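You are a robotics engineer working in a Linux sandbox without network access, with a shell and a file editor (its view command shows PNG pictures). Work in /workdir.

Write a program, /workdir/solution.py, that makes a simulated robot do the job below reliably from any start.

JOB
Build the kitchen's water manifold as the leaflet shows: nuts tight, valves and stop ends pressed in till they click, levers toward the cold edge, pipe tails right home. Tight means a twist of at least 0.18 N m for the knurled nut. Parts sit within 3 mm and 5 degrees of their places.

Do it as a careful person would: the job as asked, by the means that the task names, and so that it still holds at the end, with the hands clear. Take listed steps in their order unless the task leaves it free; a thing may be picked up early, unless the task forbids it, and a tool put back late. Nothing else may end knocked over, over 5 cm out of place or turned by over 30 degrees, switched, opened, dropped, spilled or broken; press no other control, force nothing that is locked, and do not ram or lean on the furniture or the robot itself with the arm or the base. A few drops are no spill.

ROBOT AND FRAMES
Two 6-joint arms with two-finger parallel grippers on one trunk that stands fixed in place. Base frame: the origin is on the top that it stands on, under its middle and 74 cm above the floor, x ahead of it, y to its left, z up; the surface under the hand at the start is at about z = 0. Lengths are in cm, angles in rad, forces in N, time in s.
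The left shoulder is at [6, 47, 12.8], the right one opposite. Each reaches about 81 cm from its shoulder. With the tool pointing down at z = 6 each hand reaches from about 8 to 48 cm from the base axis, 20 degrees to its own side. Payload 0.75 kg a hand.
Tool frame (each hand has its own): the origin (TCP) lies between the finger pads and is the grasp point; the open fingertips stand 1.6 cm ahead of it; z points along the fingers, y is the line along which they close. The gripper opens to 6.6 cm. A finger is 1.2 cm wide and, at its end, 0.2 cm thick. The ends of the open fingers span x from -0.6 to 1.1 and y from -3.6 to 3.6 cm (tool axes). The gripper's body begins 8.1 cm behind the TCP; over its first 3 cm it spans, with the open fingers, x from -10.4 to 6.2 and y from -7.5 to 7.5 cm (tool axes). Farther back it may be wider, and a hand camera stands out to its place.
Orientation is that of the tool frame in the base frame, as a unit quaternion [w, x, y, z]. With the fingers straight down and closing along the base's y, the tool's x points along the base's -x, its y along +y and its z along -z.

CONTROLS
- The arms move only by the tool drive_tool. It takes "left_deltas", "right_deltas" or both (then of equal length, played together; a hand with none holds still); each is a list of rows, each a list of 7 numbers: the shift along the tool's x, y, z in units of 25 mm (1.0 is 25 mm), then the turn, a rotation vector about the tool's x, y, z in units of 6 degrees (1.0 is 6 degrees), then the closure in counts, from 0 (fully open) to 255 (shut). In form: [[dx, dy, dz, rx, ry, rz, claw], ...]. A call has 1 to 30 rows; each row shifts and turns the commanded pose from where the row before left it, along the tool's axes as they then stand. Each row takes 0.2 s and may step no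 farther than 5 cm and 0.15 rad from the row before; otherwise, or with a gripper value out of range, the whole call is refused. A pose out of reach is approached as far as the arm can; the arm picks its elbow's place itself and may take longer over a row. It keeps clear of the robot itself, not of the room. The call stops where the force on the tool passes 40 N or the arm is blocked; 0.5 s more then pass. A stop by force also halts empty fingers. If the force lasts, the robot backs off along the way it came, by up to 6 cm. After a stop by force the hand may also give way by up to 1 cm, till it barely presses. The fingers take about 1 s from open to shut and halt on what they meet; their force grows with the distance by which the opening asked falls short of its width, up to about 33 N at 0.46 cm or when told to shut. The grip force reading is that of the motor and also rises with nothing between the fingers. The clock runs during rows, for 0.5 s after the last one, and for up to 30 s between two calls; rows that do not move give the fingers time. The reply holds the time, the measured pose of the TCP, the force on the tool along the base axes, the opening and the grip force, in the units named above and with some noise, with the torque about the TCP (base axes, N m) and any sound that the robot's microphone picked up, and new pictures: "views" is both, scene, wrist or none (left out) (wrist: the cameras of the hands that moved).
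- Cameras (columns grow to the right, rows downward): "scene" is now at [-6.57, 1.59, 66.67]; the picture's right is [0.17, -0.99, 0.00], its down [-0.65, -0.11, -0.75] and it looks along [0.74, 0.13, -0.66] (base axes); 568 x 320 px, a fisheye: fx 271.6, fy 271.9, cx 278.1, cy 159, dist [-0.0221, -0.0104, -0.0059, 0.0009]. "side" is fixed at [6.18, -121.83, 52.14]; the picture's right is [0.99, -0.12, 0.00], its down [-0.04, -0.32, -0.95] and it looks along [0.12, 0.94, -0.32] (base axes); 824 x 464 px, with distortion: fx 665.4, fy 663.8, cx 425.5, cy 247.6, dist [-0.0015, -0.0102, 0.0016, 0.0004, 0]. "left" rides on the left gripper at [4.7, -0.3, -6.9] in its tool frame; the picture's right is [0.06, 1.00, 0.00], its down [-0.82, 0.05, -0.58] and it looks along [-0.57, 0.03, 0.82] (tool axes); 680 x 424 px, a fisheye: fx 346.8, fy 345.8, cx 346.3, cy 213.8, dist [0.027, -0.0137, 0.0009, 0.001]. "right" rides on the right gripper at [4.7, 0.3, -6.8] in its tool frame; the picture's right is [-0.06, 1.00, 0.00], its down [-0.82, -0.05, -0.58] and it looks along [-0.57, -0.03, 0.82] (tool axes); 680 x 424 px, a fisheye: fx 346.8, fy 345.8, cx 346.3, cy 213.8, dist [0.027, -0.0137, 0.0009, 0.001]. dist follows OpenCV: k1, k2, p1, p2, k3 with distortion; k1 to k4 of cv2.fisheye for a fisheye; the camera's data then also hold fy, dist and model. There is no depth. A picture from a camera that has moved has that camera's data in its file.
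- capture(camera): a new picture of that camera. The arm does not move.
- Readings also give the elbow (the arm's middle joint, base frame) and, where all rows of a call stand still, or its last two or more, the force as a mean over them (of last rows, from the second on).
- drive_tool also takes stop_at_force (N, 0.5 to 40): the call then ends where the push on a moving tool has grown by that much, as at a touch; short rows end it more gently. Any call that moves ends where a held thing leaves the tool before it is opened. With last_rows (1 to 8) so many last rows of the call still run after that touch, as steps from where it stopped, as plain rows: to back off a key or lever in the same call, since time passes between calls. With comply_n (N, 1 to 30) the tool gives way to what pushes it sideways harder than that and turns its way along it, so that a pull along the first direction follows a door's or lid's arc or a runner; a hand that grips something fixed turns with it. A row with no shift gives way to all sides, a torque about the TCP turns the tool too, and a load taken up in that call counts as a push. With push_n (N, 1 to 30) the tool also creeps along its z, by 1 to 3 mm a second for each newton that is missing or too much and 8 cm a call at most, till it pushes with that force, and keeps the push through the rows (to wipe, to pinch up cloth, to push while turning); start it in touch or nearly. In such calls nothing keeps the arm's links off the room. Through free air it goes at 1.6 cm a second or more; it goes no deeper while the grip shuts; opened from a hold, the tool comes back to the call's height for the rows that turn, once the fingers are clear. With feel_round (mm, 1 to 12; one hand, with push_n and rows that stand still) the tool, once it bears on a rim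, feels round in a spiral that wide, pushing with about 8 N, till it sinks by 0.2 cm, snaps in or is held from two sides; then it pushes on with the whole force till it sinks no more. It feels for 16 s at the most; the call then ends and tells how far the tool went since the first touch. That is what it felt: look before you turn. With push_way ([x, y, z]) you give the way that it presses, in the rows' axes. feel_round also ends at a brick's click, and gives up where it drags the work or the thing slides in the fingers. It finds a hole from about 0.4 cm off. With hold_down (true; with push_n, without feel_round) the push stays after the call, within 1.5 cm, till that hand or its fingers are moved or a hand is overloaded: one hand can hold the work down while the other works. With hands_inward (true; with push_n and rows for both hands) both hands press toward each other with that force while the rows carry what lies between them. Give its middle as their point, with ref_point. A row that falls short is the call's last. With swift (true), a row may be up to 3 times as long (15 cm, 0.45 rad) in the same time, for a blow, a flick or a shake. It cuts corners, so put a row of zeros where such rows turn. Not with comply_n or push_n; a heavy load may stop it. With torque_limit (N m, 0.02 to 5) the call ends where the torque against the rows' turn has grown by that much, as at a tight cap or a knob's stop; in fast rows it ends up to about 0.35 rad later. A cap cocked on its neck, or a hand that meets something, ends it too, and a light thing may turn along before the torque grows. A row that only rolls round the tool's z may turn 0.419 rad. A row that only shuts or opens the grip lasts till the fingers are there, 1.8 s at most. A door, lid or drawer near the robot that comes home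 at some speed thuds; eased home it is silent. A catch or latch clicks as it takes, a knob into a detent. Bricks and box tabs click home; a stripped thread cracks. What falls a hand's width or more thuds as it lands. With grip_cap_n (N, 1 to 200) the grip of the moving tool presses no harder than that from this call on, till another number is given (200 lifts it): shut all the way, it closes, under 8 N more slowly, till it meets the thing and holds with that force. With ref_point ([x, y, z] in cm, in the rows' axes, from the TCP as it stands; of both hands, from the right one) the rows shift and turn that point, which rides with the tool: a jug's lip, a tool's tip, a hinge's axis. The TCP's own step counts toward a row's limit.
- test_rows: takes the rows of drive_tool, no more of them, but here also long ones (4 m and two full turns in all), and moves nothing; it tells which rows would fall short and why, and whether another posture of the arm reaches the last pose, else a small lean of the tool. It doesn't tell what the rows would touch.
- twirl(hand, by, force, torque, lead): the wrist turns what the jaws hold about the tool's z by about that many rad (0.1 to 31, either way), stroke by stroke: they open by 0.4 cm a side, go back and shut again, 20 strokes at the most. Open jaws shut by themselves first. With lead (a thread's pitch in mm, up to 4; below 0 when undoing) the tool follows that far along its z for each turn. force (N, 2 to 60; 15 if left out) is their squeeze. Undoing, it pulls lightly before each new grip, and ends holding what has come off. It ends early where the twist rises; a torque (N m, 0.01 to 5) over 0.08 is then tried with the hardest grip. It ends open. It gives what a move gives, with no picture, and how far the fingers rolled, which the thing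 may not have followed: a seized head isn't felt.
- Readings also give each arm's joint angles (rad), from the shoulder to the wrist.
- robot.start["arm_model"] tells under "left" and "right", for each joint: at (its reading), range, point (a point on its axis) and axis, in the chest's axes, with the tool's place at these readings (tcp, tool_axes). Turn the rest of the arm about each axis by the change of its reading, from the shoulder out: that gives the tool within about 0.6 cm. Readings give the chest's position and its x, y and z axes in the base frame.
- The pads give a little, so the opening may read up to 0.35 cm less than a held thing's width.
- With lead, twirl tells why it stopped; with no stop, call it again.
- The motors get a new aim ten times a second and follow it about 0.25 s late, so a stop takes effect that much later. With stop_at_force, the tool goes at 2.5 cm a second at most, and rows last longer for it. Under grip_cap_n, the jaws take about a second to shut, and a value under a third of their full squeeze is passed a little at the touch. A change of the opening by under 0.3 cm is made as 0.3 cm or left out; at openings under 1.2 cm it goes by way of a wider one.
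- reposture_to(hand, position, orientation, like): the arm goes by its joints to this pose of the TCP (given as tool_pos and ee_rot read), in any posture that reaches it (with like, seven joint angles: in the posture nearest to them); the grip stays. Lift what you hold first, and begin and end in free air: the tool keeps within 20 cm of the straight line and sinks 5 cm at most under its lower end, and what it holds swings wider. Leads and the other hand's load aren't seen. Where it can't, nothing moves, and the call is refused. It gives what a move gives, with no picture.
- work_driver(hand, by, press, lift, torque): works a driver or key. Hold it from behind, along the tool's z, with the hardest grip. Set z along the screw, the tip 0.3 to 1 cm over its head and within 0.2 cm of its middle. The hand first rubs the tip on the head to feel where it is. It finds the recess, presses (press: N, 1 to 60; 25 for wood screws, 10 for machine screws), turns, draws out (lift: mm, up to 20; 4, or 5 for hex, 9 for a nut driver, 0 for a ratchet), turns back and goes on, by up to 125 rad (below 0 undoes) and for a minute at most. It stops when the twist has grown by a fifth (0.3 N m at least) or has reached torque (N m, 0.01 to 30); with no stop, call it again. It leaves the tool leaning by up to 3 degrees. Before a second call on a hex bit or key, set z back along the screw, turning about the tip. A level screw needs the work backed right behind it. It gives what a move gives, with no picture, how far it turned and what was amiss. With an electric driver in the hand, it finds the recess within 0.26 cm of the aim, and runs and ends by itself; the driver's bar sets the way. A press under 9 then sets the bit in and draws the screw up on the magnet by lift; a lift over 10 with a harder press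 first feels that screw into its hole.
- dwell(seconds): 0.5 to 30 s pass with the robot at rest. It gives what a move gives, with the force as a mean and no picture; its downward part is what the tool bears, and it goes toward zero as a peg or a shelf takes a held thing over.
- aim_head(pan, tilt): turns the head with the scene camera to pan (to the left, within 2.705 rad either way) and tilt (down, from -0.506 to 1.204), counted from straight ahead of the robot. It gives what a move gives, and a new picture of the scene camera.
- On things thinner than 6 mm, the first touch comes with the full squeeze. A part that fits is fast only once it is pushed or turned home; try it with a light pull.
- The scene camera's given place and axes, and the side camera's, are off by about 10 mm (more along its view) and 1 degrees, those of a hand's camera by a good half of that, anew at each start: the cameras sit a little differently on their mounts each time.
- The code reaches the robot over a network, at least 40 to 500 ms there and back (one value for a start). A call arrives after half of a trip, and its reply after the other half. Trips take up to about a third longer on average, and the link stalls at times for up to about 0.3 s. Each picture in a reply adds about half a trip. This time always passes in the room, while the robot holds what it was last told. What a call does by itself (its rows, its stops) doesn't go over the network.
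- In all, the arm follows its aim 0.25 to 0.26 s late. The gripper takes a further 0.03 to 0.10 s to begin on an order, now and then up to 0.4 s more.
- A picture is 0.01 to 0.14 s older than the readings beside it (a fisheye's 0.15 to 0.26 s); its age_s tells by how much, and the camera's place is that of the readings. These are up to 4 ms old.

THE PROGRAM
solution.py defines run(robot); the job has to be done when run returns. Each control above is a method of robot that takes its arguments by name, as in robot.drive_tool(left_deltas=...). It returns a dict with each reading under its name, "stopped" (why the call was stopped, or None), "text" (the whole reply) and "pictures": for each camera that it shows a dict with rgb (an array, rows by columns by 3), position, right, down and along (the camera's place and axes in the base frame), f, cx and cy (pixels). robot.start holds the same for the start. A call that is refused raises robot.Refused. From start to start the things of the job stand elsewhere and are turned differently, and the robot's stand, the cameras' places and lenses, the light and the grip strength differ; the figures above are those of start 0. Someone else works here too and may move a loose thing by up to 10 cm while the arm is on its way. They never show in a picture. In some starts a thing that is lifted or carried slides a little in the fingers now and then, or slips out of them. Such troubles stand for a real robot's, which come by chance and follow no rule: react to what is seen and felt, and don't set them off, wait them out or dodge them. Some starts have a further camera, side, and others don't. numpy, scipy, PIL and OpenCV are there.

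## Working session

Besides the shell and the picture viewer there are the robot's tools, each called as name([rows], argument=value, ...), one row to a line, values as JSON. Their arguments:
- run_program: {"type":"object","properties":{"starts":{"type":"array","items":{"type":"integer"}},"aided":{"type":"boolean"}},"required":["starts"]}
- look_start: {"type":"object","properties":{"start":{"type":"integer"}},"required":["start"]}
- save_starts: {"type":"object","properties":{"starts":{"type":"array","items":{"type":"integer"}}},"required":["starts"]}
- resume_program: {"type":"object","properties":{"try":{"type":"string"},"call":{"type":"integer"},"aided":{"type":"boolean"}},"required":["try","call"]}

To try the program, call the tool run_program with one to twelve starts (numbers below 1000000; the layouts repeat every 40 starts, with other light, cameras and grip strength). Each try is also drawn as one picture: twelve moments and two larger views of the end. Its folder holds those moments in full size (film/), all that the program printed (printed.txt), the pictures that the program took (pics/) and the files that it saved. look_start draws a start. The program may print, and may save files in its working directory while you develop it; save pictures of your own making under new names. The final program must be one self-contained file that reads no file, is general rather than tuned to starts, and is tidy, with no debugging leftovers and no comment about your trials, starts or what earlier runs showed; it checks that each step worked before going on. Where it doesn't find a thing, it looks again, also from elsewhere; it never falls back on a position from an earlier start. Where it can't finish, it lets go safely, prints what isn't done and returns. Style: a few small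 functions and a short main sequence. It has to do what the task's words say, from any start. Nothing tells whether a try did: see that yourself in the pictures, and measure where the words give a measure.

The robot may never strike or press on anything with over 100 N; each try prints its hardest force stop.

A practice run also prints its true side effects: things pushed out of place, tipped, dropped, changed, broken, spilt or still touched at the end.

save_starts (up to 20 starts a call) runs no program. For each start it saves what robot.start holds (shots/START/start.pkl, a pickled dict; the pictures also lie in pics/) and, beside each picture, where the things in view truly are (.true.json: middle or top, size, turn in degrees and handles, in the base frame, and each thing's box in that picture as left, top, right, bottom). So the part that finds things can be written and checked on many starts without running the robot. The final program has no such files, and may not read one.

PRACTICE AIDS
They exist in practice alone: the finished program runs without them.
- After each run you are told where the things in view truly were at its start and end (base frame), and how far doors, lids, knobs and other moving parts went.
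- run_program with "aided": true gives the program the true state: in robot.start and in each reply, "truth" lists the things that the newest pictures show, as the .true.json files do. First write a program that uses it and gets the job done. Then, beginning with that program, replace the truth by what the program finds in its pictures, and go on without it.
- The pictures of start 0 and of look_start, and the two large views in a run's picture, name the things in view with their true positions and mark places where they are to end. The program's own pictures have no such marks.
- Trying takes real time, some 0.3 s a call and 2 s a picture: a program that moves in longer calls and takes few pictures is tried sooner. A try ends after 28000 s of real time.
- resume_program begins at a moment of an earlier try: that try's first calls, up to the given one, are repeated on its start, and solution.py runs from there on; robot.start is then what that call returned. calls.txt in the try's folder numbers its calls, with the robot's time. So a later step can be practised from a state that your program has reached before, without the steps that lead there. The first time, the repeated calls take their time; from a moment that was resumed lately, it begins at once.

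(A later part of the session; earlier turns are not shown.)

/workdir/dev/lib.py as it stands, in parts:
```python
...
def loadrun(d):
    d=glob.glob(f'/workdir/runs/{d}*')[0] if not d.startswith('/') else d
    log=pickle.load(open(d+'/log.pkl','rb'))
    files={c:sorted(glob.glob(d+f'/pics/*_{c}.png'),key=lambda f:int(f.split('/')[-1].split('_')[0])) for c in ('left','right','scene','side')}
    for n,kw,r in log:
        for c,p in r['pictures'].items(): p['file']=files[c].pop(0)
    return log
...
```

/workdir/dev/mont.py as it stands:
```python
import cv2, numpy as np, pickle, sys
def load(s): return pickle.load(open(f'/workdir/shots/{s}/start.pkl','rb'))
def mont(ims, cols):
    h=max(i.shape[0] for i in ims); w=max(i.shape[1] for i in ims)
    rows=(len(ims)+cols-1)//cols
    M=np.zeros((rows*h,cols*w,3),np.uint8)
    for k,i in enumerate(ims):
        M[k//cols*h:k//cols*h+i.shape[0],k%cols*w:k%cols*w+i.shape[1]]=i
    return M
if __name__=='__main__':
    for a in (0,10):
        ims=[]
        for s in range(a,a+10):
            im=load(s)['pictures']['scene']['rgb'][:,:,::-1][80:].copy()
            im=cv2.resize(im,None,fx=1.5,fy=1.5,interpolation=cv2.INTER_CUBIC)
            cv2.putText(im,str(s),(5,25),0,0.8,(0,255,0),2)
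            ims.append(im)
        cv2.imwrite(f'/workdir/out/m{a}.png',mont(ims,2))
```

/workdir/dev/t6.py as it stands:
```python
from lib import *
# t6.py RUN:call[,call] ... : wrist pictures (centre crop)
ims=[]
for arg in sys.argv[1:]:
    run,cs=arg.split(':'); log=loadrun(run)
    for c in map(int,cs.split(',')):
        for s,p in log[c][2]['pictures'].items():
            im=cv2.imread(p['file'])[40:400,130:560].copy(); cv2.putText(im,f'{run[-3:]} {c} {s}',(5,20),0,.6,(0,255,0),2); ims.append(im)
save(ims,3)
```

View /workdir/out/a.png

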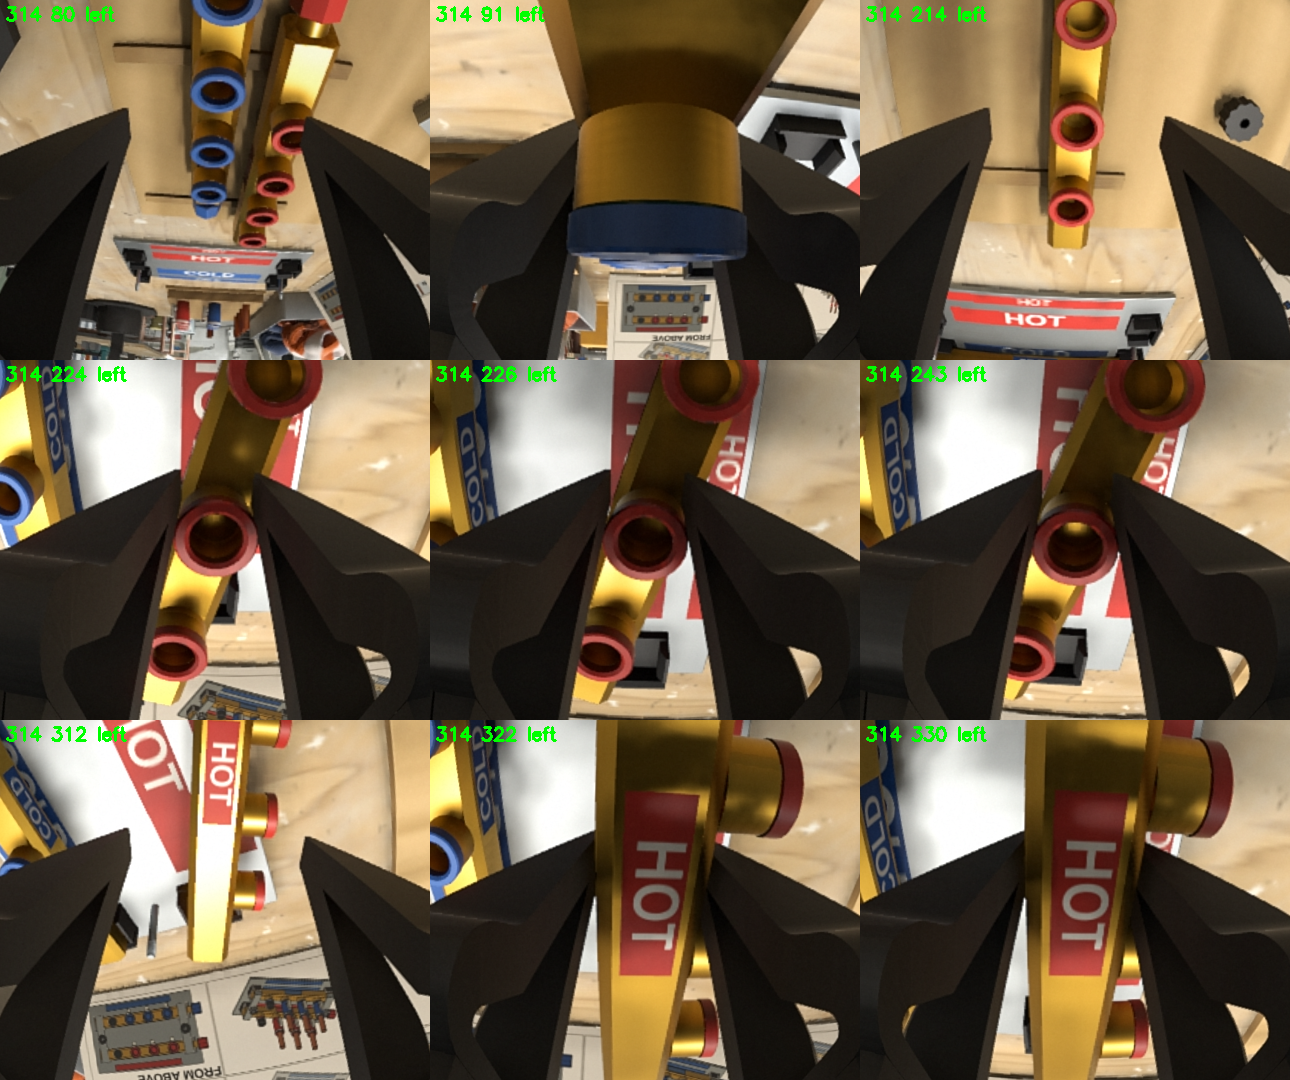

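```bash
cd /workdir/dev; python3 - <<'E'
from lib import *
log=loadrun('039_start314')
for c in [*range(219,227),87,88,89,90,91,97,104]:
    r=log[c][2]; print(c,log[c][0],np.array(r['left_tool_pos']),r['left_opening'],r['left_grasp_force'],np.array(r['left_force']),np.array(r['left_wrist_torque']),[l for l in r['text'].splitlines() if 'heard' in l])
E
cd ..; grep -nE "RESULT red|lever|plan red|cold edge|spot red|held" runs/039_start301/notes.txt | awk -F'[: ]' '$2>728 && $2<790' | cut -c1-130 | head -30; cat runs/036_*/notes.txt runs/039_*/notes.txt | awk '$2=="plan"{n=$3} $2=="held"{print n, $3}' | sort -k1,1 -k2,2n | awk '{c[$1]++; if (c[$1]<=14) s[$1]=s[$1]" "$2} END{for(k in s) print k, c[k], s[k]}'
```

```text
219 reposture_to [32.39 33.15  7.07] 3.58 0.1 [1.  1.3 4.7] [ 0.1   0.25 -0.01] []
220 drive_tool [32.41 33.13  2.93] 3.58 0.1 [ 2.  -0.5  5.1] [ 0.17  0.28 -0.01] []
221 drive_tool [32.38 33.14  2.85] 2.57 33.1 [-0.3  1.1  8.5] [ 0.05  0.1  -0.01] []
222 drive_tool [32.37 33.09  5.07] 2.57 32.6 [  0.1  -0.6 -12.7] [-0.27 -0.23  0.05] []
223 reposture_to [32.38 33.08  5.11] 2.57 32.9 [  1.   -0.4 -13.2] [-0.26 -0.26  0.03] []
224 drive_tool [31.21  7.2   8.94] 2.09 33.1 [-6.6 12.4 -5.4] [-0.15 -0.15 -0.12] []
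225 drive_tool [29.66  7.41  7.69] 2.09 33.5 [ 0.5 -0.7 -0.4] [-0.03 -0.03 -0.02] []
226 drive_tool [29.51  7.14  6.95] 2.11 32.8 [ 1.5 -2.3 16.6] [ 0.47  0.11 -0.08] []
87 drive_tool [28.59 44.23  3.23] 2.57 33.2 [0.8 1.3 6.9] [-0.14  0.13 -0.12] []
88 drive_tool [28.55 44.24  5.64] 2.57 32.9 [  1.4   0.1 -13.1] [ 0.27 -0.29  0.18] []
89 reposture_to [28.69 44.27  5.74] 2.57 32.7 [ -1.4  -0.9 -11.5] [ 0.26 -0.16  0.15] []
90 drive_tool [17.17  9.12 17.74] 2.57 33.0 [-1.7 11.2 -8.9] [-0.25  0.21 -0.07] []
91 drive_tool [13.6  -8.51  6.64] 2.57 33.2 [-1.7  3.8  0. ] [ 0.36 -0.14  0.21] []
97 drive_tool [13.12 -6.71  8.58] 2.57 32.9 [-1.3 10.8 -6.5] [0.18 0.1  0.05] []
104 drive_tool [ 16.93 -15.88   6.29] 2.57 32.9 [ 0.  -2.   1.6] [0.26 0.   0.02] []
551:733   lever 0.65 -0.31 0.4
552:733 RESULT red valve -2.4 4.0 0.77 127 [-0.46  0.3  -0.64  0.05 -0.07  0.12]
554:733 plan red valve 0.05 right lean 0.35 [26.18 -0.16  4.14] False
557:738   spot red valve 0.89 115 [-0.22  0.15  0.3  -0.03 -0.05  0.08]
558:738   lever 0.63 0.09 0.35
563:749   held 0.74 204 [ 0.04 -0.3   0.36 -0.01 -0.   -0.15]
564:749   lever 0.4 0.0 0.4
567:751   held 0.77 205 [ 0.    0.37  0.42  0.06 -0.04 -0.16]
568:751   lever 0.24 80.78 0.24
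579:762   held 0.7 187 [ 0.39 -0.58 -0.05 -0.    0.   -0.1 ]
580:762   lever 0.24 0.0 0.24
581:763   poke 19.0 [-0.04 -0.01  0.46] [ 0.8  2.7 17.3] False held
582:764   poke 22.0 [-0.05 -0.01  0.43] [ 0.2  0.3 19.3] False held
583:765   poke 25.0 [-0.06  0.    0.4 ] [ 0.4 -0.2 21. ] False held
584:766   poke 28.0 [-0.08  0.    0.  ] [ 2.7  6.1 25.9] True held
586:770   lever 0.4 0.0 0.4
587:770 RESULT red valve 2.4 4.0 0.74 83 [ 0.21 -0.4   0.21  0.09 -0.06  0.26]
588:770   cold edge 1 [0.   0.   0.25] 0.25
591:773   lever 0.24 0.0 0.24
592:773 RESULT red valve 2.4 4.0 0.67 125 [-0.66 -0.32 -0.16  0.07 -0.07  0.07]
601:787   held 0.82 51 [-0.07  0.43  0.13 -0.02 -0.03 -0.06]
604:789   held 0.68 51 [-0.07 -0.04  0.11  0.03  0.02 -0.06]
pipe 408  0.54 0.54 0.56 0.57 0.57 0.57 0.58 0.59 0.59 0.59 0.6 0.6 0.61 0.62
nut 147  0.39 0.42 0.49 0.49 0.49 0.5 0.51 0.52 0.52 0.52 0.53 0.53 0.53 0.54
red 221  0.61 0.61 0.61 0.61 0.62 0.62 0.63 0.63 0.63 0.63 0.64 0.64 0.64 0.64
hot 53  0.09 0.13 0.27 0.27 0.29 0.32 0.74 0.75 0.75 0.76 0.76 0.79 0.79 0.79
cold 57  0.46 0.52 0.66 0.67 0.7 0.7 0.7 0.72 0.72 0.75 0.75 0.76 0.76 0.76
clamp 117  0.46 0.62 0.67 0.67 0.68 0.69 0.7 0.7 0.71 0.72 0.72 0.72 0.73 0.74
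stop 151  0.56 0.57 0.57 0.58 0.6 0.6 0.62 0.62 0.62 0.63 0.64 0.64 0.65 0.65
blue 235  0.51 0.52 0.53 0.56 0.57 0.57 0.58 0.58 0.58 0.58 0.59 0.59 0.61 0.61
```

```bash
cd /workdir; for r in 030_start154 031_start194 036_start274; do echo $r; awk '$1<260' runs/$r/notes.txt | grep -E "plan .*manifold|held|MISHAP|STOP" | head -9 | cut -c1-120; done; echo; grep -E -B4 -A1 "MISHAP" runs/039_start299/notes.txt | cut -c1-140; grep -E "cand hot" runs/039_start299/notes.txt | cut -c1-130;  grep -E -B3 -A12 "MISHAP the cold" runs/039_start309/notes.txt | grep -v travel| cut -c1-140; sed -n '/^def best_fit/,/^def lever/p;/^def filling/,$p' src/d_sight.py
```

```text
030_start154
60 plan cold manifold 8.89 left lean 16.0 [16.25 12.25  0.  ] False
70   held 0.87 233 [-0.23  8.52  0.17 -0.12 -0.03  0.05]
70 MISHAP the cold manifold has slid in the fingers
74 plan cold manifold 3.83 left lean 24.87 [16.25 12.25  0.  ] False
76   held 0.82 232 [ 0.06  0.32 -0.26  0.01  0.03 -0.  ]
78   held 0.81 189 [-0.41  0.94 -0.03 -0.   -0.01  0.01]
91 plan cold manifold 0.8 left lean 8.0 [30.83 -2.96  1.4 ] False
102   held 0.83 250 [-0.59  0.06 -0.39 -0.11 -0.05 -0.05]
104   held 0.84 229 [-0.06 -0.07  0.12  0.04  0.03  0.01]
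031_start194
66 plan cold manifold 9.72 left lean 24.0 [16.25 12.25  0.  ] False
76   held 0.73 122 [-0.27 11.32 -0.71 -0.34 -0.03 -0.09]
76 MISHAP the cold manifold has slid in the fingers
80 plan cold manifold 5.85 left lean 46.47 [22.  0. 22.] True
82   held 0.65 120 [-0.21 -1.47  0.51 -0.26  0.   -0.09]
102 plan cold manifold 1.49 right lean 31.54 [30.74 -2.98  1.4 ] False
105   held 0.8 206 [-0.25  4.28 -0.14  0.32  0.05 -0.22]
107   held 0.73 200 [-0.14  3.6  -0.    0.42 -0.01 -0.23]
148 plan hot manifold 0.05 left lean 0.3 [32.03  4.86  1.45] False
036_start274
66 plan cold manifold 9.73 left lean 24.0 [16.25 12.25  0.  ] False
79   held 0.78 137 [ 0.25 14.44 -0.18  0.15 -0.   -0.08]
79 MISHAP the cold manifold has slid in the fingers 
83 plan cold manifold 4.33 left lean 38.59 [ 16.25 -20.75   0.  ] False
85   held 0.46 99 [-0.19  0.53 -1.38 -0.3  -0.01  0.08]
87   held 0.67 135 [ 0.01 -0.48  1.61  0.26  0.02 -0.05]
107 plan cold manifold 0.03 right lean 0.0 [30.77 -3.04  1.4 ] False
119   held 0.72 254 [ 0.63 -0.42 -0.07  0.01 -0.01 -0.04]
121   held 0.77 243 [ 0.15  0.14 -0.04  0.01 -0.02 -0.05]

85   settle [-0.06 -0.01 -0.05] [-0.17 -0.09 -0.1   0.04 -0.04  0.11] [ 0.11 -0.09  0.01  0.03 -0.2  -0.  ]
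87   gripped 2.56 [ 0.21  0.03  0.34 -0.04 -0.1  -0.02] [-0.03  0.12  0.42 -0.03 -0.1   0.06] [ 3.5 -1.3 13.3]
89   travel left [30.42  8.62  9.22] 1 23.0
90   STOP stopped in row 4 (left hand): the held thing left the tool; the comman [32.57 32.64 11.94]
90 MISHAP the hot manifold slipped out of the fingers 
90 checkpoint 0 t=282 cpu=77
66    cand hot manifold 0.94 555 [32.58 35.49  3.41] [0. 0. 1.] [ 1.    0.01 -0.  ]
148    cand hot manifold 0.98 573 [32.48 35.38  3.49] [-0. -0.  1.] [1.   0.02 0.  ]
110   gripped 2.57 [-0.34 -0.19 -0.01  0.07  0.09  0.04] [-0.28 -0.1   0.    0.08  0.07  0.07] [0.4 0.7 9.4]
113   held 0.83 280 [-0.15  2.17  0.26 -0.02  0.06  0.69]
113 MISHAP the cold manifold has slid in the fingers 
113 checkpoint 1 t=321 cpu=81
117 plan cold manifold 1.46 left lean 2.45 [29.47 -2.36  1.41] False
119   held 0.89 280 [-0.14 -0.02  0.01  0.02  0.    0.03]
119   locate plate 0.95 174 [ 0.02 -0.04 -0.05  0.03 -0.03 -0.03] [ 0.02 -0.03]
121   held 0.85 266 [-0.18  0.17  0.06  0.01  0.   -0.  ]
121   locate plate 0.84 176 [ 0.12  0.03 -0.14  0.01 -0.   -0.02] [ 0.01 -0.  ]
122   settle [-0.2   0.17 -0.77] [-0.01 -0.48 -0.55 -0.28  0.28 -0.08] [0. 0. 0. 0. 0. 0.]
125   settle [-0.01  0.08 -0.09] [-0.12 -0.08 -0.04  0.29 -0.12  0.2 ] [-0.   -0.48 -0.33 -0.17  0.17 -0.05]
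128   settle [0.01 0.03 0.02] [-0.01  0.1  -0.15  0.    0.05 -0.26] [-0.08 -0.55 -0.35  0.01  0.1   0.07]
129   lower 0.0 [ 0.04  0.04  0.38 -0.02  0.04  1.62] [ 0.7 -1.3 -1.7] 
def best_fit(thing, view, others, give, frame, poses=(), enough=0):
    """The better of a wide and a narrow fit. Where its support is not enough, the thing is also sought at the poses."""
    def attempt(pose, reach=0.7):
        return fit(thing.at(pose), [view], others, give, reach, frame)

    near = max((attempt(thing.pose, reach) for reach in (0.7, 0.25)), key=lambda seen: seen.support)
    far = max(map(attempt, poses), key=lambda seen: seen.support) if near.support < enough else near
    return far if far.support > near.support + 0.08 and far.seen > near.seen / 2 else near


def lever_turn(part, view, others):
def filling(views, colour, points):
    """How well each point of a grid has the colour in the views that show it, steep views counting most."""
    total, seen = 0, 0.01
    for view in views:
        pixels = view.pixels(points)
        weight = view.sample(pixels, view.clear) * unit(points - view.pose[:3, 3])[..., 2] ** 6
        total, seen = total + weight * view.sample(pixels, likeness(view, colour)), seen + weight
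    return (total / seen).astype(np.float32)


def search(thing, marks, views, area, yaws, count):
    """Likely poses of a thing that may be shifted within the area and turned by any of the yaws.
    Each mark is a colour and a height at which the thing is cut and compared with the views."""
    cell = 0.25
    half = int((max(norm(apply(thing.pose, s.corners)[:, :2], axis=1).max() for s in thing.solids) + 1) / cell)
    own = np.stack(np.meshgrid(*[np.arange(-half, half + 1) * cell] * 2), -1)
    floor = np.stack(np.meshgrid(*(np.arange(low - half * cell, high + half * cell, cell) for low, high in area)), -1)
    scores = 0
    for colour, height in marks:
        inside = (thing.distance(np.insert(own, 2, height, -1), colour) < 0).astype(np.float32)
        rim = cv2.dilate(inside, cv2.getStructuringElement(cv2.MORPH_ELLIPSE, (9, 9))) - inside
        pattern, filled = inside / inside.sum() - rim / rim.sum(), filling(views, colour, np.insert(floor, 2, height, -1))
        turned = (cv2.warpAffine(pattern, cv2.getRotationMatrix2D((half, half), -yaw / DEG, 1), pattern.shape) for yaw in yaws)
        scores = scores + np.array([cv2.matchTemplate(filled, one, cv2.TM_CCORR) for one in turned]) / len(marks)
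    best, found = scores.max(0), []
    while len(found) < count and best.max() > 0.15:
        row, column = np.unravel_index(best.argmax(), best.shape)
        yaw = yaws[scores[:, row, column].argmax()]
        found.append((best.max(), shift(*floor[row + half, column + half]) @ turn(z=yaw) @ thing.pose))
        cv2.circle(best, (int(column), int(row)), 7, 0, -1)
    return found
```

```bash
cd /workdir; for f in runs/036_*/notes.txt runs/039_*/notes.txt; do awk -v r=${f:9:8} '$2=="cold"{c=1} c&&$2=="lever"{print $3,$4,$5,r,$1; c=0}' $f; done | sort -n | awk 'NR<=22{printf "%s; ",$0} END{print NR}'; echo; for f in runs/036_*/notes.txt runs/039_*/notes.txt; do awk -v r=${f:9:8} '$2=="spot"{c=1;next} c&&$2=="lever"{print $3,$4,$5,r,$1} {c=0}' $f; done | sort -n | awk 'NR<=14{printf "%s; ",$0} END{print NR}'; cd dev; timeout 200 python3 t6.py 039_start301:749,751,762,770,773,733
```

```text
0.24 0.0 0.24 start301 773; 0.4 0.0 0.4 start290 619; 0.41 0.22 0.4 start300 456; 0.43 -0.31 0.4 start268 487; 0.43 -0.32 0.4 start266 491; 0.44 0.18 0.4 start282 498; 0.45 0.24 0.4 start290 551; 0.46 -1.97 0.4 start309 640; 0.46 0.03 0.4 start273 728; 0.47 0.18 0.4 start266 712; 0.48 -0.43 0.4 start290 743; 0.48 0.06 0.4 start268 728; 0.48 0.76 0.4 start309 675; 0.5 -0.1 0.4 start309 707; 0.5 -0.44 0.4 start309 799; 0.51 0.49 0.4 start282 426; 0.52 -0.08 0.4 start250 783; 0.52 -0.24 0.4 start266 676; 0.52 -0.38 0.4 start282 539; 0.52 0.03 0.4 start290 584; 0.52 0.1 0.4 start301 696; 0.52 0.21 0.4 start250 931; 147

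0.21 -75.92 0.07 start260 561; 0.28 0.26 0.26 start242 495; 0.32 0.0 0.32 start282 504; 0.36 0.0 0.36 start268 492; 0.38 -0.09 0.36 start263 468; 0.4 0.0 0.4 start262 460; 0.4 0.0 0.4 start273 478; 0.4 0.0 0.4 start282 450; 0.4 0.0 0.4 start290 554; 0.4 0.0 0.4 start302 512; 0.4 0.0 0.4 start302 552; 0.4 0.0 0.4 start305 573; 0.4 0.02 0.34 start310 531; 0.41 -0.03 0.36 start314 943; 124
```

View /workdir/out/a.png

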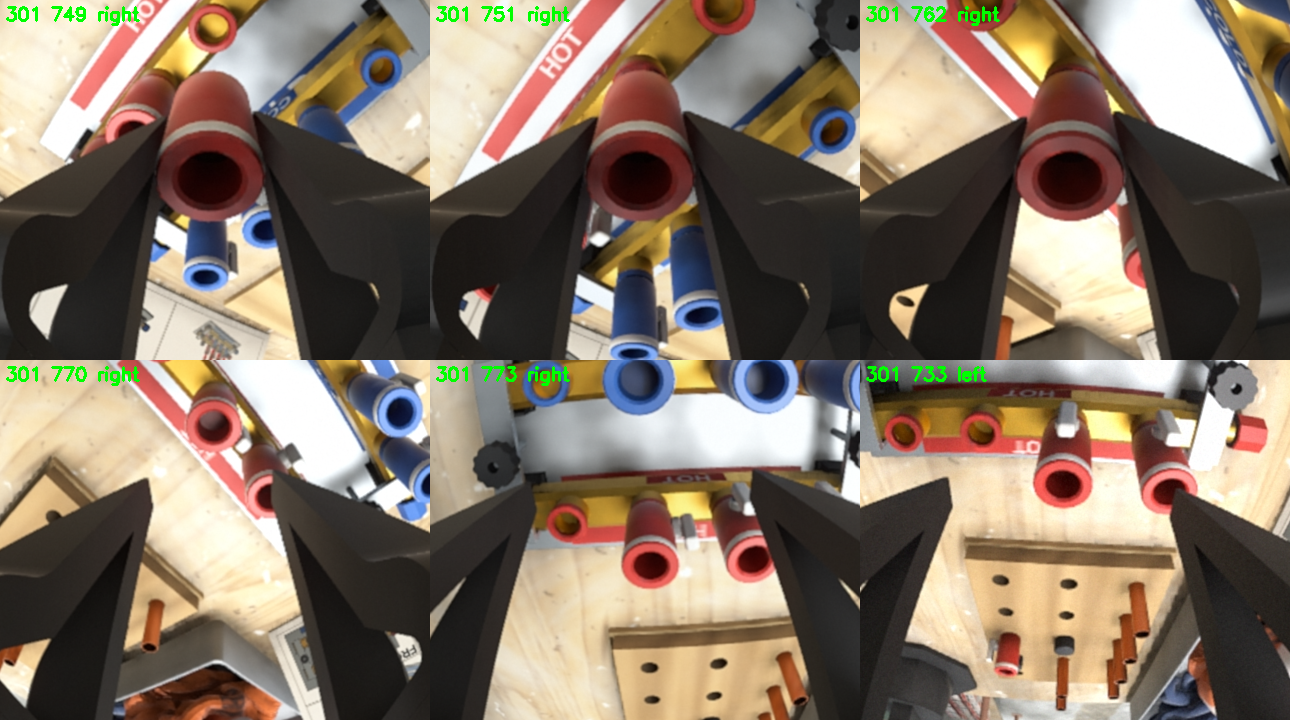

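```bash
cd /workdir; grep -E -B5 "MISHAP" runs/039_start282/notes.txt | grep -v cand | cut -c1-150; echo; grep -E "SURVEY|cand nut" runs/039_start302/notes.txt | cut -c1-120; grep -E -B7 "MISHAP the stop" runs/039_start302/notes.txt | cut -c1-130; echo; grep -E "^[0-9]+ plan|MISHAP" runs/039_start284/notes.txt | cut -c1-90 | tr '\n' ';'
```

```text
648   spot blue valve 0.84 135 [ 0.11 -0.13 -0.19 -0.05  0.04  0.05]
648   lever 0.51 0.15 0.33
650   settle [-0.   -0.25  0.07] [-0.24  0.23 -0.36 -0.16 -0.33  0.  ] [0. 0. 0. 0. 0. 0.]
653   settle [ 0.05  0.03 -0.02] [ 0.33 -0.17  0.04  0.07  0.07  0.4 ] [-0.14  0.23 -0.21 -0.1  -0.2   0.  ]
654   STOP stopped in row 6 (right hand): the force on the tool passed its limit  [ 13.54 -32.84   2.51]
654 MISHAP the right arm met something 
--
715   travel right [  9.82 -28.63   8.29] 0 6.0
716   spot blue valve 0.89 128 [ 0.11  0.61 -0.72 -0.04  0.09  0.07]
716   lever 0.57 -0.29 0.34
718   settle [-0.02 -0.02  0.09] [-0.17 -0.27  0.19 -0.01 -0.71  0.13] [0. 0. 0. 0. 0. 0.]
719   STOP stopped in row 6 (right hand): the force on the tool passed its limit  [ 13.74 -32.8    2.54]
719 MISHAP the right arm met something 

67    cand nut 0.77 65 [47.33 32.52  0.99] [0.02 0.02 1.  ] [-0.1   1.   -0.01]
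67    cand nut 0.61 61 [47.4  32.54  1.48] [-0.97  0.26  0.02] [-0.26 -0.97 -0.  ]
67    cand nut 0.55 66 [47.39 32.49  1.26] [ 0.01 -0.01 -1.  ] [-0.09 -1.    0.01]
67    cand nut 0.51 77 [ 30.69 -27.49   4.2 ] [-0.02  0.   -1.  ] [ 0.02 -1.   -0.  ]
67 SURVEY missing {'nut': 1}
360    cand nut 0.67 77 [ 30.78 -27.4    3.93] [-0.01 -0.01 -1.  ] [-0.11 -0.99  0.01]
360    cand nut 0.73 47 [42.69 20.15  1.17] [ 0.03 -0.79  0.61] [ 1.    0.03 -0.01]
360    cand nut 0.66 48 [42.59 20.29  1.17] [ 0.02 -0.8   0.6 ] [ 1.    0.02 -0.  ]
360    cand nut 0.53 70 [ 23.93 -33.19   4.75] [ 0.47  0.44 -0.76] [-0.65  0.76  0.04]
360    cand nut 0.53 50 [42.61 20.07  1.45] [-0.11  0.92 -0.37] [-0.99 -0.12  0.  ]
360    cand nut 0.51 44 [42.57 20.09  1.41] [ 0.09  0.63 -0.77] [-1.    0.08 -0.05]
360 SURVEY missing {}
857   mouth 0.76 28 [0.02 0.02 0.  ]
858   settle [ 0.15 -0.21 -0.46] [ 0.17 -0.32 -0.24  0.03 -0.02  0.21] [0. 0. 0. 0. 0. 0.]
861   settle [-0.05  0.    0.17] [ 0.    0.08  0.16 -0.08 -0.25  0.21] [ 0.   -0.32  0.    0.02  0.    0.  ]
862   lower 0.0 [-0.02 -0.04  0.32  0.02  0.    1.74] [1.2 3.7 4.5] 
863   lower 0.0 [ 0.13 -0.    0.31  0.04  0.01  1.41] [0.8 3.5 3.8] 
864   lower 0.0 [-0.03 -0.03  0.3   0.03 -0.01  1.37] [ 3.1  9.3 14.9] 
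867   held 0.7 42 [-0.   15.16 -0.01  0.05  0.05 -0.24]
867 MISHAP the stop end has slid in the fingers 
867 checkpoint 13 t=2079 cpu=426
868   travel left [34. 52. 27.] 0 3.0
871 plan stop end 0.48 right lean 14.69 [18.08  4.61  4.05] False
872   travel right [17.7   4.73 13.16] 0 9.0
873   held 0.89 50 [ -0.02 -14.26   0.12   0.04  -0.04   0.04]
873 MISHAP the stop end has slid in the fingers 

64 plan hot manifold 0.17 left lean 0.0 [20.3   2.84  1.4 ] False;98 plan cold manifold 0.84 left lean 0.54 [20.13 -5.19  1.37] False;134 plan clamp 0.08 left lean 0.15 [30.94 -1.4   3.04] False;167 plan clamp 3.73 left lean 0.24 [ 9.36 -1.03  3.09] False;193 plan nut 0.1 left lean 0.2 [30.85 -1.27  4.54] False;298 plan nut 0.18 left lean 0.32 [ 9.36 -0.93  4.53] False;840 plan red valve 0.04 right lean 0.34 [22.64  3.03  4.24] False;875 plan red valve 0.04 right lean 0.45 [17.88  3.    4.22] False;915 plan red valve 0.04 right lean 0.43 [13.11  3.11  4.14] False;955 plan blue valve 0.07 right lean 0.48 [22.59 -5.02  4.1 ] False;991 plan blue valve 0.1 right lean 0.31 [17.71 -4.93  4.11] False;1026 plan blue valve 11.88 right lean True True False;1040 plan blue valve 6.15 right lean 32.0 [ 19.85 -16.95   1.2 ] False;1051 MISHAP the blue valve has slid in the fingers ;1055 plan blue valve 4.77 right lean 45.52 [ 19.85 -16.95   1.2 ] False;1076 plan blue valve 0.04 right lean 0.46 [12.92 -4.78  4.04] False;1113 plan stop end 0.03 right lean 0.53 [27.51  2.87  4.2 ] False;1143 plan stop end 0.24 right lean 0.41 [27.33 -5.21  4.19] False;1168 plan pipe 0.08 right lean 0.18 [22.64  2.88  8.21] False;1205 plan pipe 0.08 right lean 0.23 [17.92  2.99  8.22] False;1237 plan pipe 0.09 right lean 0.28 [13.11  3.09  8.2 ] False;1268 plan pipe 0.09 right lean 0.28 [22.5  -5.09  8.2 ] False;1301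 plan pipe 0.1 right lean 0.18 [17.7  -4.95  8.19] False;1337 plan pipe 0.11 right lean 0.19 [12.9  -4.8   8.15] False;
```

```bash
cd /workdir; wc -l src/*.py; cat src/a_geom.py src/b_shapes.py src/c_parts.py
```

```text
   74 src/a_geom.py
  121 src/b_shapes.py
   86 src/c_parts.py
  211 src/d_sight.py
  230 src/e_arm.py
   88 src/f_calib.py
   91 src/g_kinds.py
  251 src/h_bench.py
  132 src/i_plan.py
  327 src/j_moves.py
  268 src/k_job.py
    2 src/z_main.py
 1881 total
"""Builds the water manifold of the leaflet. Lengths in cm, poses as 4 x 4 matrices in the base frame."""
from collections import namedtuple
from contextlib import suppress
from functools import cache, cached_property
from itertools import islice, product

import cv2
import numpy as np
from numpy.linalg import inv, norm
from scipy.spatial import ConvexHull
from scipy.spatial.transform import Rotation

DEG = np.pi / 180
UP = np.array([0.0, 0.0, 1.0])


class Mishap(Exception):
    """A step did not go as planned."""


# ---------------------------------------------------------------- poses

def turn(x=0.0, y=0.0, z=0.0):
    out = np.eye(4)
    out[:3, :3] = cv2.Rodrigues(np.array([x, y, z], float))[0]
    return out


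def shift(x=0.0, y=0.0, z=0.0):
    out = np.eye(4)
    out[:3, 3] = x, y, z
    return out


def step(six):
    """The pose given by a rotation vector and a shift."""
    return shift(*six[3:]) @ turn(*six[:3])


def gap(a, b):
    """The step that leads from pose a to pose b, in a's axes."""
    d = inv(a) @ b
    return np.r_[Rotation.from_matrix(d[:3, :3]).as_rotvec(), d[:3, 3]]


def apply(pose, points):
    return np.asarray(points, float) @ pose[:3, :3].T + pose[:3, 3]


def unit(v):
    return v / (norm(v, axis=-1, keepdims=True) + 1e-12)


def heading(v):
    return np.arctan2(v[1], v[0])


def turns(every, span=360):
    return np.arange(0, span, every) * DEG


def improve(misses, x, spread, slack):
    """One robust least-squares step for x, which is expected within spread of 0; also the data's certainty."""
    now = misses(x)
    slopes = np.array([misses(x + 1e-4 * nudge) - now for nudge in np.eye(len(x))]).T / 1e-4
    weights = 1 / (4 * (slack ** 2 + now ** 2))
    certainty = slopes.T @ (slopes * weights[:, None])
    return x - np.linalg.solve(certainty + np.diag(spread ** -2.0), slopes.T @ (now * weights) + x / spread ** 2), certainty


def hand_pose(point, azimuth, lean=0.0):
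    """A tool at the point with its fingers down, leaning so that they point toward the azimuth."""
    return shift(*point) @ turn(z=azimuth) @ turn(y=np.pi - lean)

# ---------------------------------------------------------------- shapes

COLOURS = {"red": (200, 45, 45), "blue": (45, 85, 170), "copper": (165, 75, 35), "brass": (190, 140, 30),
           "white": (200, 200, 200), "black": (45, 45, 45), "hole": (5, 5, 5), "wood": (200, 165, 115)}


class Solid:
    """A convex piece of a thing. Its outline is sought in the pictures unless it is not sharp."""

    def __init__(self, corners, colour=None, sharp=True):
        self.corners, self.colour, self.sharp = np.array(corners, float), colour, sharp and colour is not None
        self.faces = np.unique(ConvexHull(self.corners).equations.round(5), axis=0)
        self.middle = self.corners.mean(0)
        self.radius = norm(self.corners - self.middle, axis=1).max()

    def distance(self, points):
        return (points @ self.faces[:, :3].T + self.faces[:, 3]).max(-1)

    def entry(self, eye, rays):
        """How far each ray runs before it meets the solid."""
        near = np.flatnonzero(norm(np.cross(rays, self.middle - eye), axis=1) < self.radius)
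        slope = rays[near] @ self.faces[:, :3].T + 1e-12
        run = -(self.faces[:, :3] @ eye + self.faces[:, 3]) / slope
        enter, leave = np.where(slope < 0, run, 0).max(1), np.where(slope > 0, run, np.inf).min(1)
        out = np.full(len(rays), np.inf)
        out[near] = np.where(enter < leave, enter, np.inf)
        return out

    def outline(self, eye, spacing):
        """Points on the outline as seen from the eye, and the outward normals there."""
        look = unit(self.middle - eye)
        offsets = self.corners - eye
        if (offsets @ look).min() < 0.1:
            return np.zeros((0, 3)), np.zeros((0, 3))
        flat = offsets @ np.linalg.svd(look[None])[2][1:].T / (offsets @ look)[:, None]
        ring = cv2.convexHull(flat.astype(np.float32), returnPoints=False).ravel()
        first, second = self.corners[ring], self.corners[np.roll(ring, -1)]
        across = np.cross(unit(first - eye), unit(second - eye))
        run = np.r_[0, np.cumsum(norm(across, axis=1))]
        side, share = np.divmod(np.interp(np.arange(spacing / 2, run[-1], spacing), run, np.arange(len(run))), 1)
        side = side.astype(int)
        normals = unit(across * -np.sign(across @ look)[:, None])
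        return first[side] + share[:, None] * (second - first)[side], normals[side]


def block(xs, ys, zs, colour=None, sharp=True):
    return Solid([(x, y, z) for x in xs for y in ys for z in zs], colour, sharp)


def rod(radius, zs, colour=None, sharp=True, at=np.eye(4), sides=24):
    """A round solid, with one radius or with one for each height."""
    angles = np.arange(sides) * 2 * np.pi / sides
    return Solid(apply(at, [(r * np.cos(a), r * np.sin(a), z) for a in angles for r, z in np.broadcast(radius, zs)]),
                 colour, sharp)


class Thing:
    def __init__(self, name, solids, pose):
        self.name, self.solids, self.pose = name, solids, pose
        corners = np.vstack([solid.corners for solid in solids])
        self.low, self.high = corners.min(0), corners.max(0)

    def at(self, pose):
        return Thing(self.name, self.solids, pose)

    def distance(self, points, colour=None):
        local = apply(inv(self.pose), points)
        return np.min([s.distance(local) for s in self.solids if colour in (None, s.colour)], axis=0)


def skin(solids, spacing):
    """Points all over the solids, about this far apart."""
    points = [solid.corners for solid in solids]
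    for corners in points[:]:
        pairs = corners[ConvexHull(corners).simplices[:, [[0, 1], [1, 2], [2, 0]]].reshape(-1, 2)]
        points += [np.linspace(a, b, 2 + int(norm(b - a) / spacing)) for a, b in pairs]
    points = np.vstack(points)
    return points[np.unique(np.round(points / spacing), axis=0, return_index=True)[1]]


def joined(things):
    """The things as one, in the frame of the first."""
    first = things[0]
    return Thing(first.name, [Solid(apply(inv(first.pose) @ thing.pose, solid.corners), solid.colour, solid.sharp)
                              for thing in things for solid in thing.solids], first.pose)


class Relief:
    """The height of whatever stands on the bench, cell by cell."""
    CELL, CORNER, SIZE = 0.15, np.float32([-20, -75]), (640, 1000)

    def __init__(self, things):
        self.tops = {0: np.zeros(self.SIZE[::-1], np.float32)}
        pieces = [apply(thing.pose, solid.corners) for thing in things for solid in thing.solids]
        for corners in sorted(pieces, key=lambda corners: corners[:, 2].max()):
            cv2.fillConvexPoly(self.tops[0], cv2.convexHull(self.cells(corners)), corners[:, 2].max())

    def cells(self, points):
        return np.clip((points[..., :2] - self.CORNER) / self.CELL, 0, np.float32(self.SIZE) - 1).astype(np.int32)

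    def headroom(self, points, margin=0):
        """How high each point is above the highest thing within the margin."""
        if margin not in self.tops:
            size = 2 * round(margin / self.CELL) + 1
            self.tops[margin] = cv2.dilate(self.tops[0], cv2.getStructuringElement(cv2.MORPH_ELLIPSE, (size, size)))
        cells = self.cells(points)
        return points[..., 2] - self.tops[margin][cells[..., 1], cells[..., 0]]

    def crowding(self, tools, points):
        """A price for each tool pose, which grows as the tool's points come near to things."""
        prices, points = np.zeros(len(tools)), np.float32(points)
        for chunk in np.array_split(np.arange(len(tools)), 1 + len(tools) // 500):
            placed = points @ np.float32(tools[chunk, :3, :3].swapaxes(1, 2)) + np.float32(tools[chunk, None, :3, 3])
            placed[..., 2] += 0.15 + 0.15 * np.minimum(points[:, 2], 0)
            for margin, price in (0.9, 0.15), (0.6, 0.4), (0.3, 1.2), (0.15, 3), (0, np.inf):
                near = self.headroom(placed, margin).min(1) < 0
                chunk, placed = chunk[near], placed[near]
                prices[chunk] = price
        return prices


# ---------------------------------------------------------------- the parts, each in its own frame

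def fingers(opening):
    solids = []
    for side in (1, -1):
        tip = [(0.93, -0.03, 1.6), (-0.1, -0.03, 1.6), (0.93, 0.15, 1.5), (-0.1, 0.15, 1.5)]
        waist = [(1.44, 1.6, -1.4), (-1.25, 0.31, -1.4), (1.3, 0.0, -1.4), (-1.0, 1.6, -1.4)]
        root = [(2.5, 4.2, -6.2), (-3.1, 0.85, -6.2), (2.0, 0.6, -6.2), (-2.5, 4.2, -6.2)]
        for corners, sharp in ((tip + waist, True), (waist + root, False)):
            solids.append(Solid([(x, side * (opening / 2 + y), z) for x, y, z in corners], "black", sharp))
    return solids


HAND_BODY = [block((-3.5, 3.5), (-7.5, 7.5), (-11, -8.1)), block((3, 6.2), (-2, 2), (-11, -5.5)),
             block((-10.4, -3.5), (-3, 3), (-14, -10.3)), rod(4.5, (-24, -11), sides=8)]


@cache
def hand_points(opening):
    return np.vstack([skin(fingers(opening)[::2], 0.6), skin(fingers(opening)[1::2], 1.2), skin(HAND_BODY, 2.5)])


PORTS, ROW, STUD, FLOOR = (-7.2, -2.4, 2.4, 7.2), 4.0, 10.8, 1.4


def plate():
    solids = [block((-13.5, 13.5), (-8.5, 8.5), (0, 0.8), "white", False)]
    for side, colour in ((1, "red"), (-1, "blue")):
        solids += [block((-8.5, 8.5), side * np.array(ys), (0.8, 0.82), colour) for ys in ((2.6, 5.4), (6.7, 8.1))]
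        solids.append(rod(0.3, (0.8, 5.4), "white", False, shift(x=side * STUD), 8))
        for xs in (9.6, 12.1), (-12.1, -9.6):
            solids += [block(xs, side * (ROW + np.array(ys)), (0.8, top), "black", False)
                       for ys, top in (((-2, -1.35), 2.8), ((-1.35, 1.35), FLOOR), ((1.35, 2), 2.8))]
        solids += [block(xs, side * (ROW + np.array([-2, 2])), (0.8, top), "black", False)
                   for xs, top in (((-12.5, -12.1), 1.7), ((12.1, 12.5), 2.8))]
    return solids


def manifold(colour):
    section = [(a * y, 1.3 + b * z) for a in (1, -1) for b in (1, -1) for y, z in ((1.3, 0.87), (0.87, 1.3))]
    along = shift(z=1.3) @ turn(y=np.pi / 2) @ turn(z=np.pi / 6)
    solids = [Solid([(x, y, z) for x in (-12, 12) for y, z in section], "brass"),
              rod(0.75, (-13.2, -12), "brass", False, along, 8), rod(1.3, (-15.25, -13.2), colour, True, along, 6)]
    for x in PORTS:
        solids += [rod(1.19, (3.85, 4.3), colour, True, shift(x)), rod(1.05, (2.6, 3.85), "brass", False, shift(x), 12),
                   rod(0.79, (4.3, 4.31), "hole", False, shift(x), 8)]
    return solids


def clamp():
    solids = [block((-5.8, 5.8), (-1, 1), (1.38, 1.4), "white"), block((-5.8, 5.8), (-1, 1), (0.92, 1.38)),
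              block((-5.4, 5.4), (-1, 1), (0.9, 0.92), "white"), rod(0.35, (1.4, 1.41), "hole"), rod(0.35, (0.89, 0.9), "hole")]
    for xs in (-5.8, -5.4), (5.4, 5.8):
        solids += [block(xs, (-1, 1), (0.02, 0.92)), block(xs, (-1, 1), (0, 0.02), "white")]
    return solids


def nut():
    return [rod(1.245, (0.5, 1.6), "black"), rod(0.7, (0, 0.5), "black"), rod(0.31, (1.6, 1.61), "hole"),
            rod(0.31, (-0.01, 0), "hole")]


LEVER = [block((-0.35, 0.35), (-2.35, -1.8), (2.15, 4.75), "white"), block((-0.35, 0.35), (-1.8, -1.2), (2.5, 3.3), "white", False)]


def valve(colour):
    return [rod(0.75, (0, 1.5), "white"), rod(1.27, (1.5, 5.4), colour), rod(1.32, (5.4, 5.85), "white"),
            rod(1.27, (5.85, 6), colour), rod(0.79, (6, 6.01), "hole"), *LEVER]


def stop_end():
    return [rod((1.19, 1.19, 1.09), (1.4, 2.9, 3), "black"), rod((0.6, 0.75, 0.75), (0, 0.15, 1.4), "black")]


def pipe():
    return [rod(0.755, (0, 7), "copper"), rod(0.65, (7, 7.01), "hole"), rod(0.65, (-0.01, 0), "hole")]


HOLES, RACK_TOP = [(6.4 * i, 5.4 * k) for i in range(-1, 2) for k in range(-2, 3) if (i, k) != (1, -2)], 2.5


def rack():
    return ([block((-9.6, 9.6), (-13.5, 13.5), (0, RACK_TOP)), block((-10, 10), (-13.8, 13.8), (0, 0.8))]
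            + [rod(0.85, (RACK_TOP, RACK_TOP + 0.02), "hole", True, shift(*hole), 16) for hole in HOLES])
```

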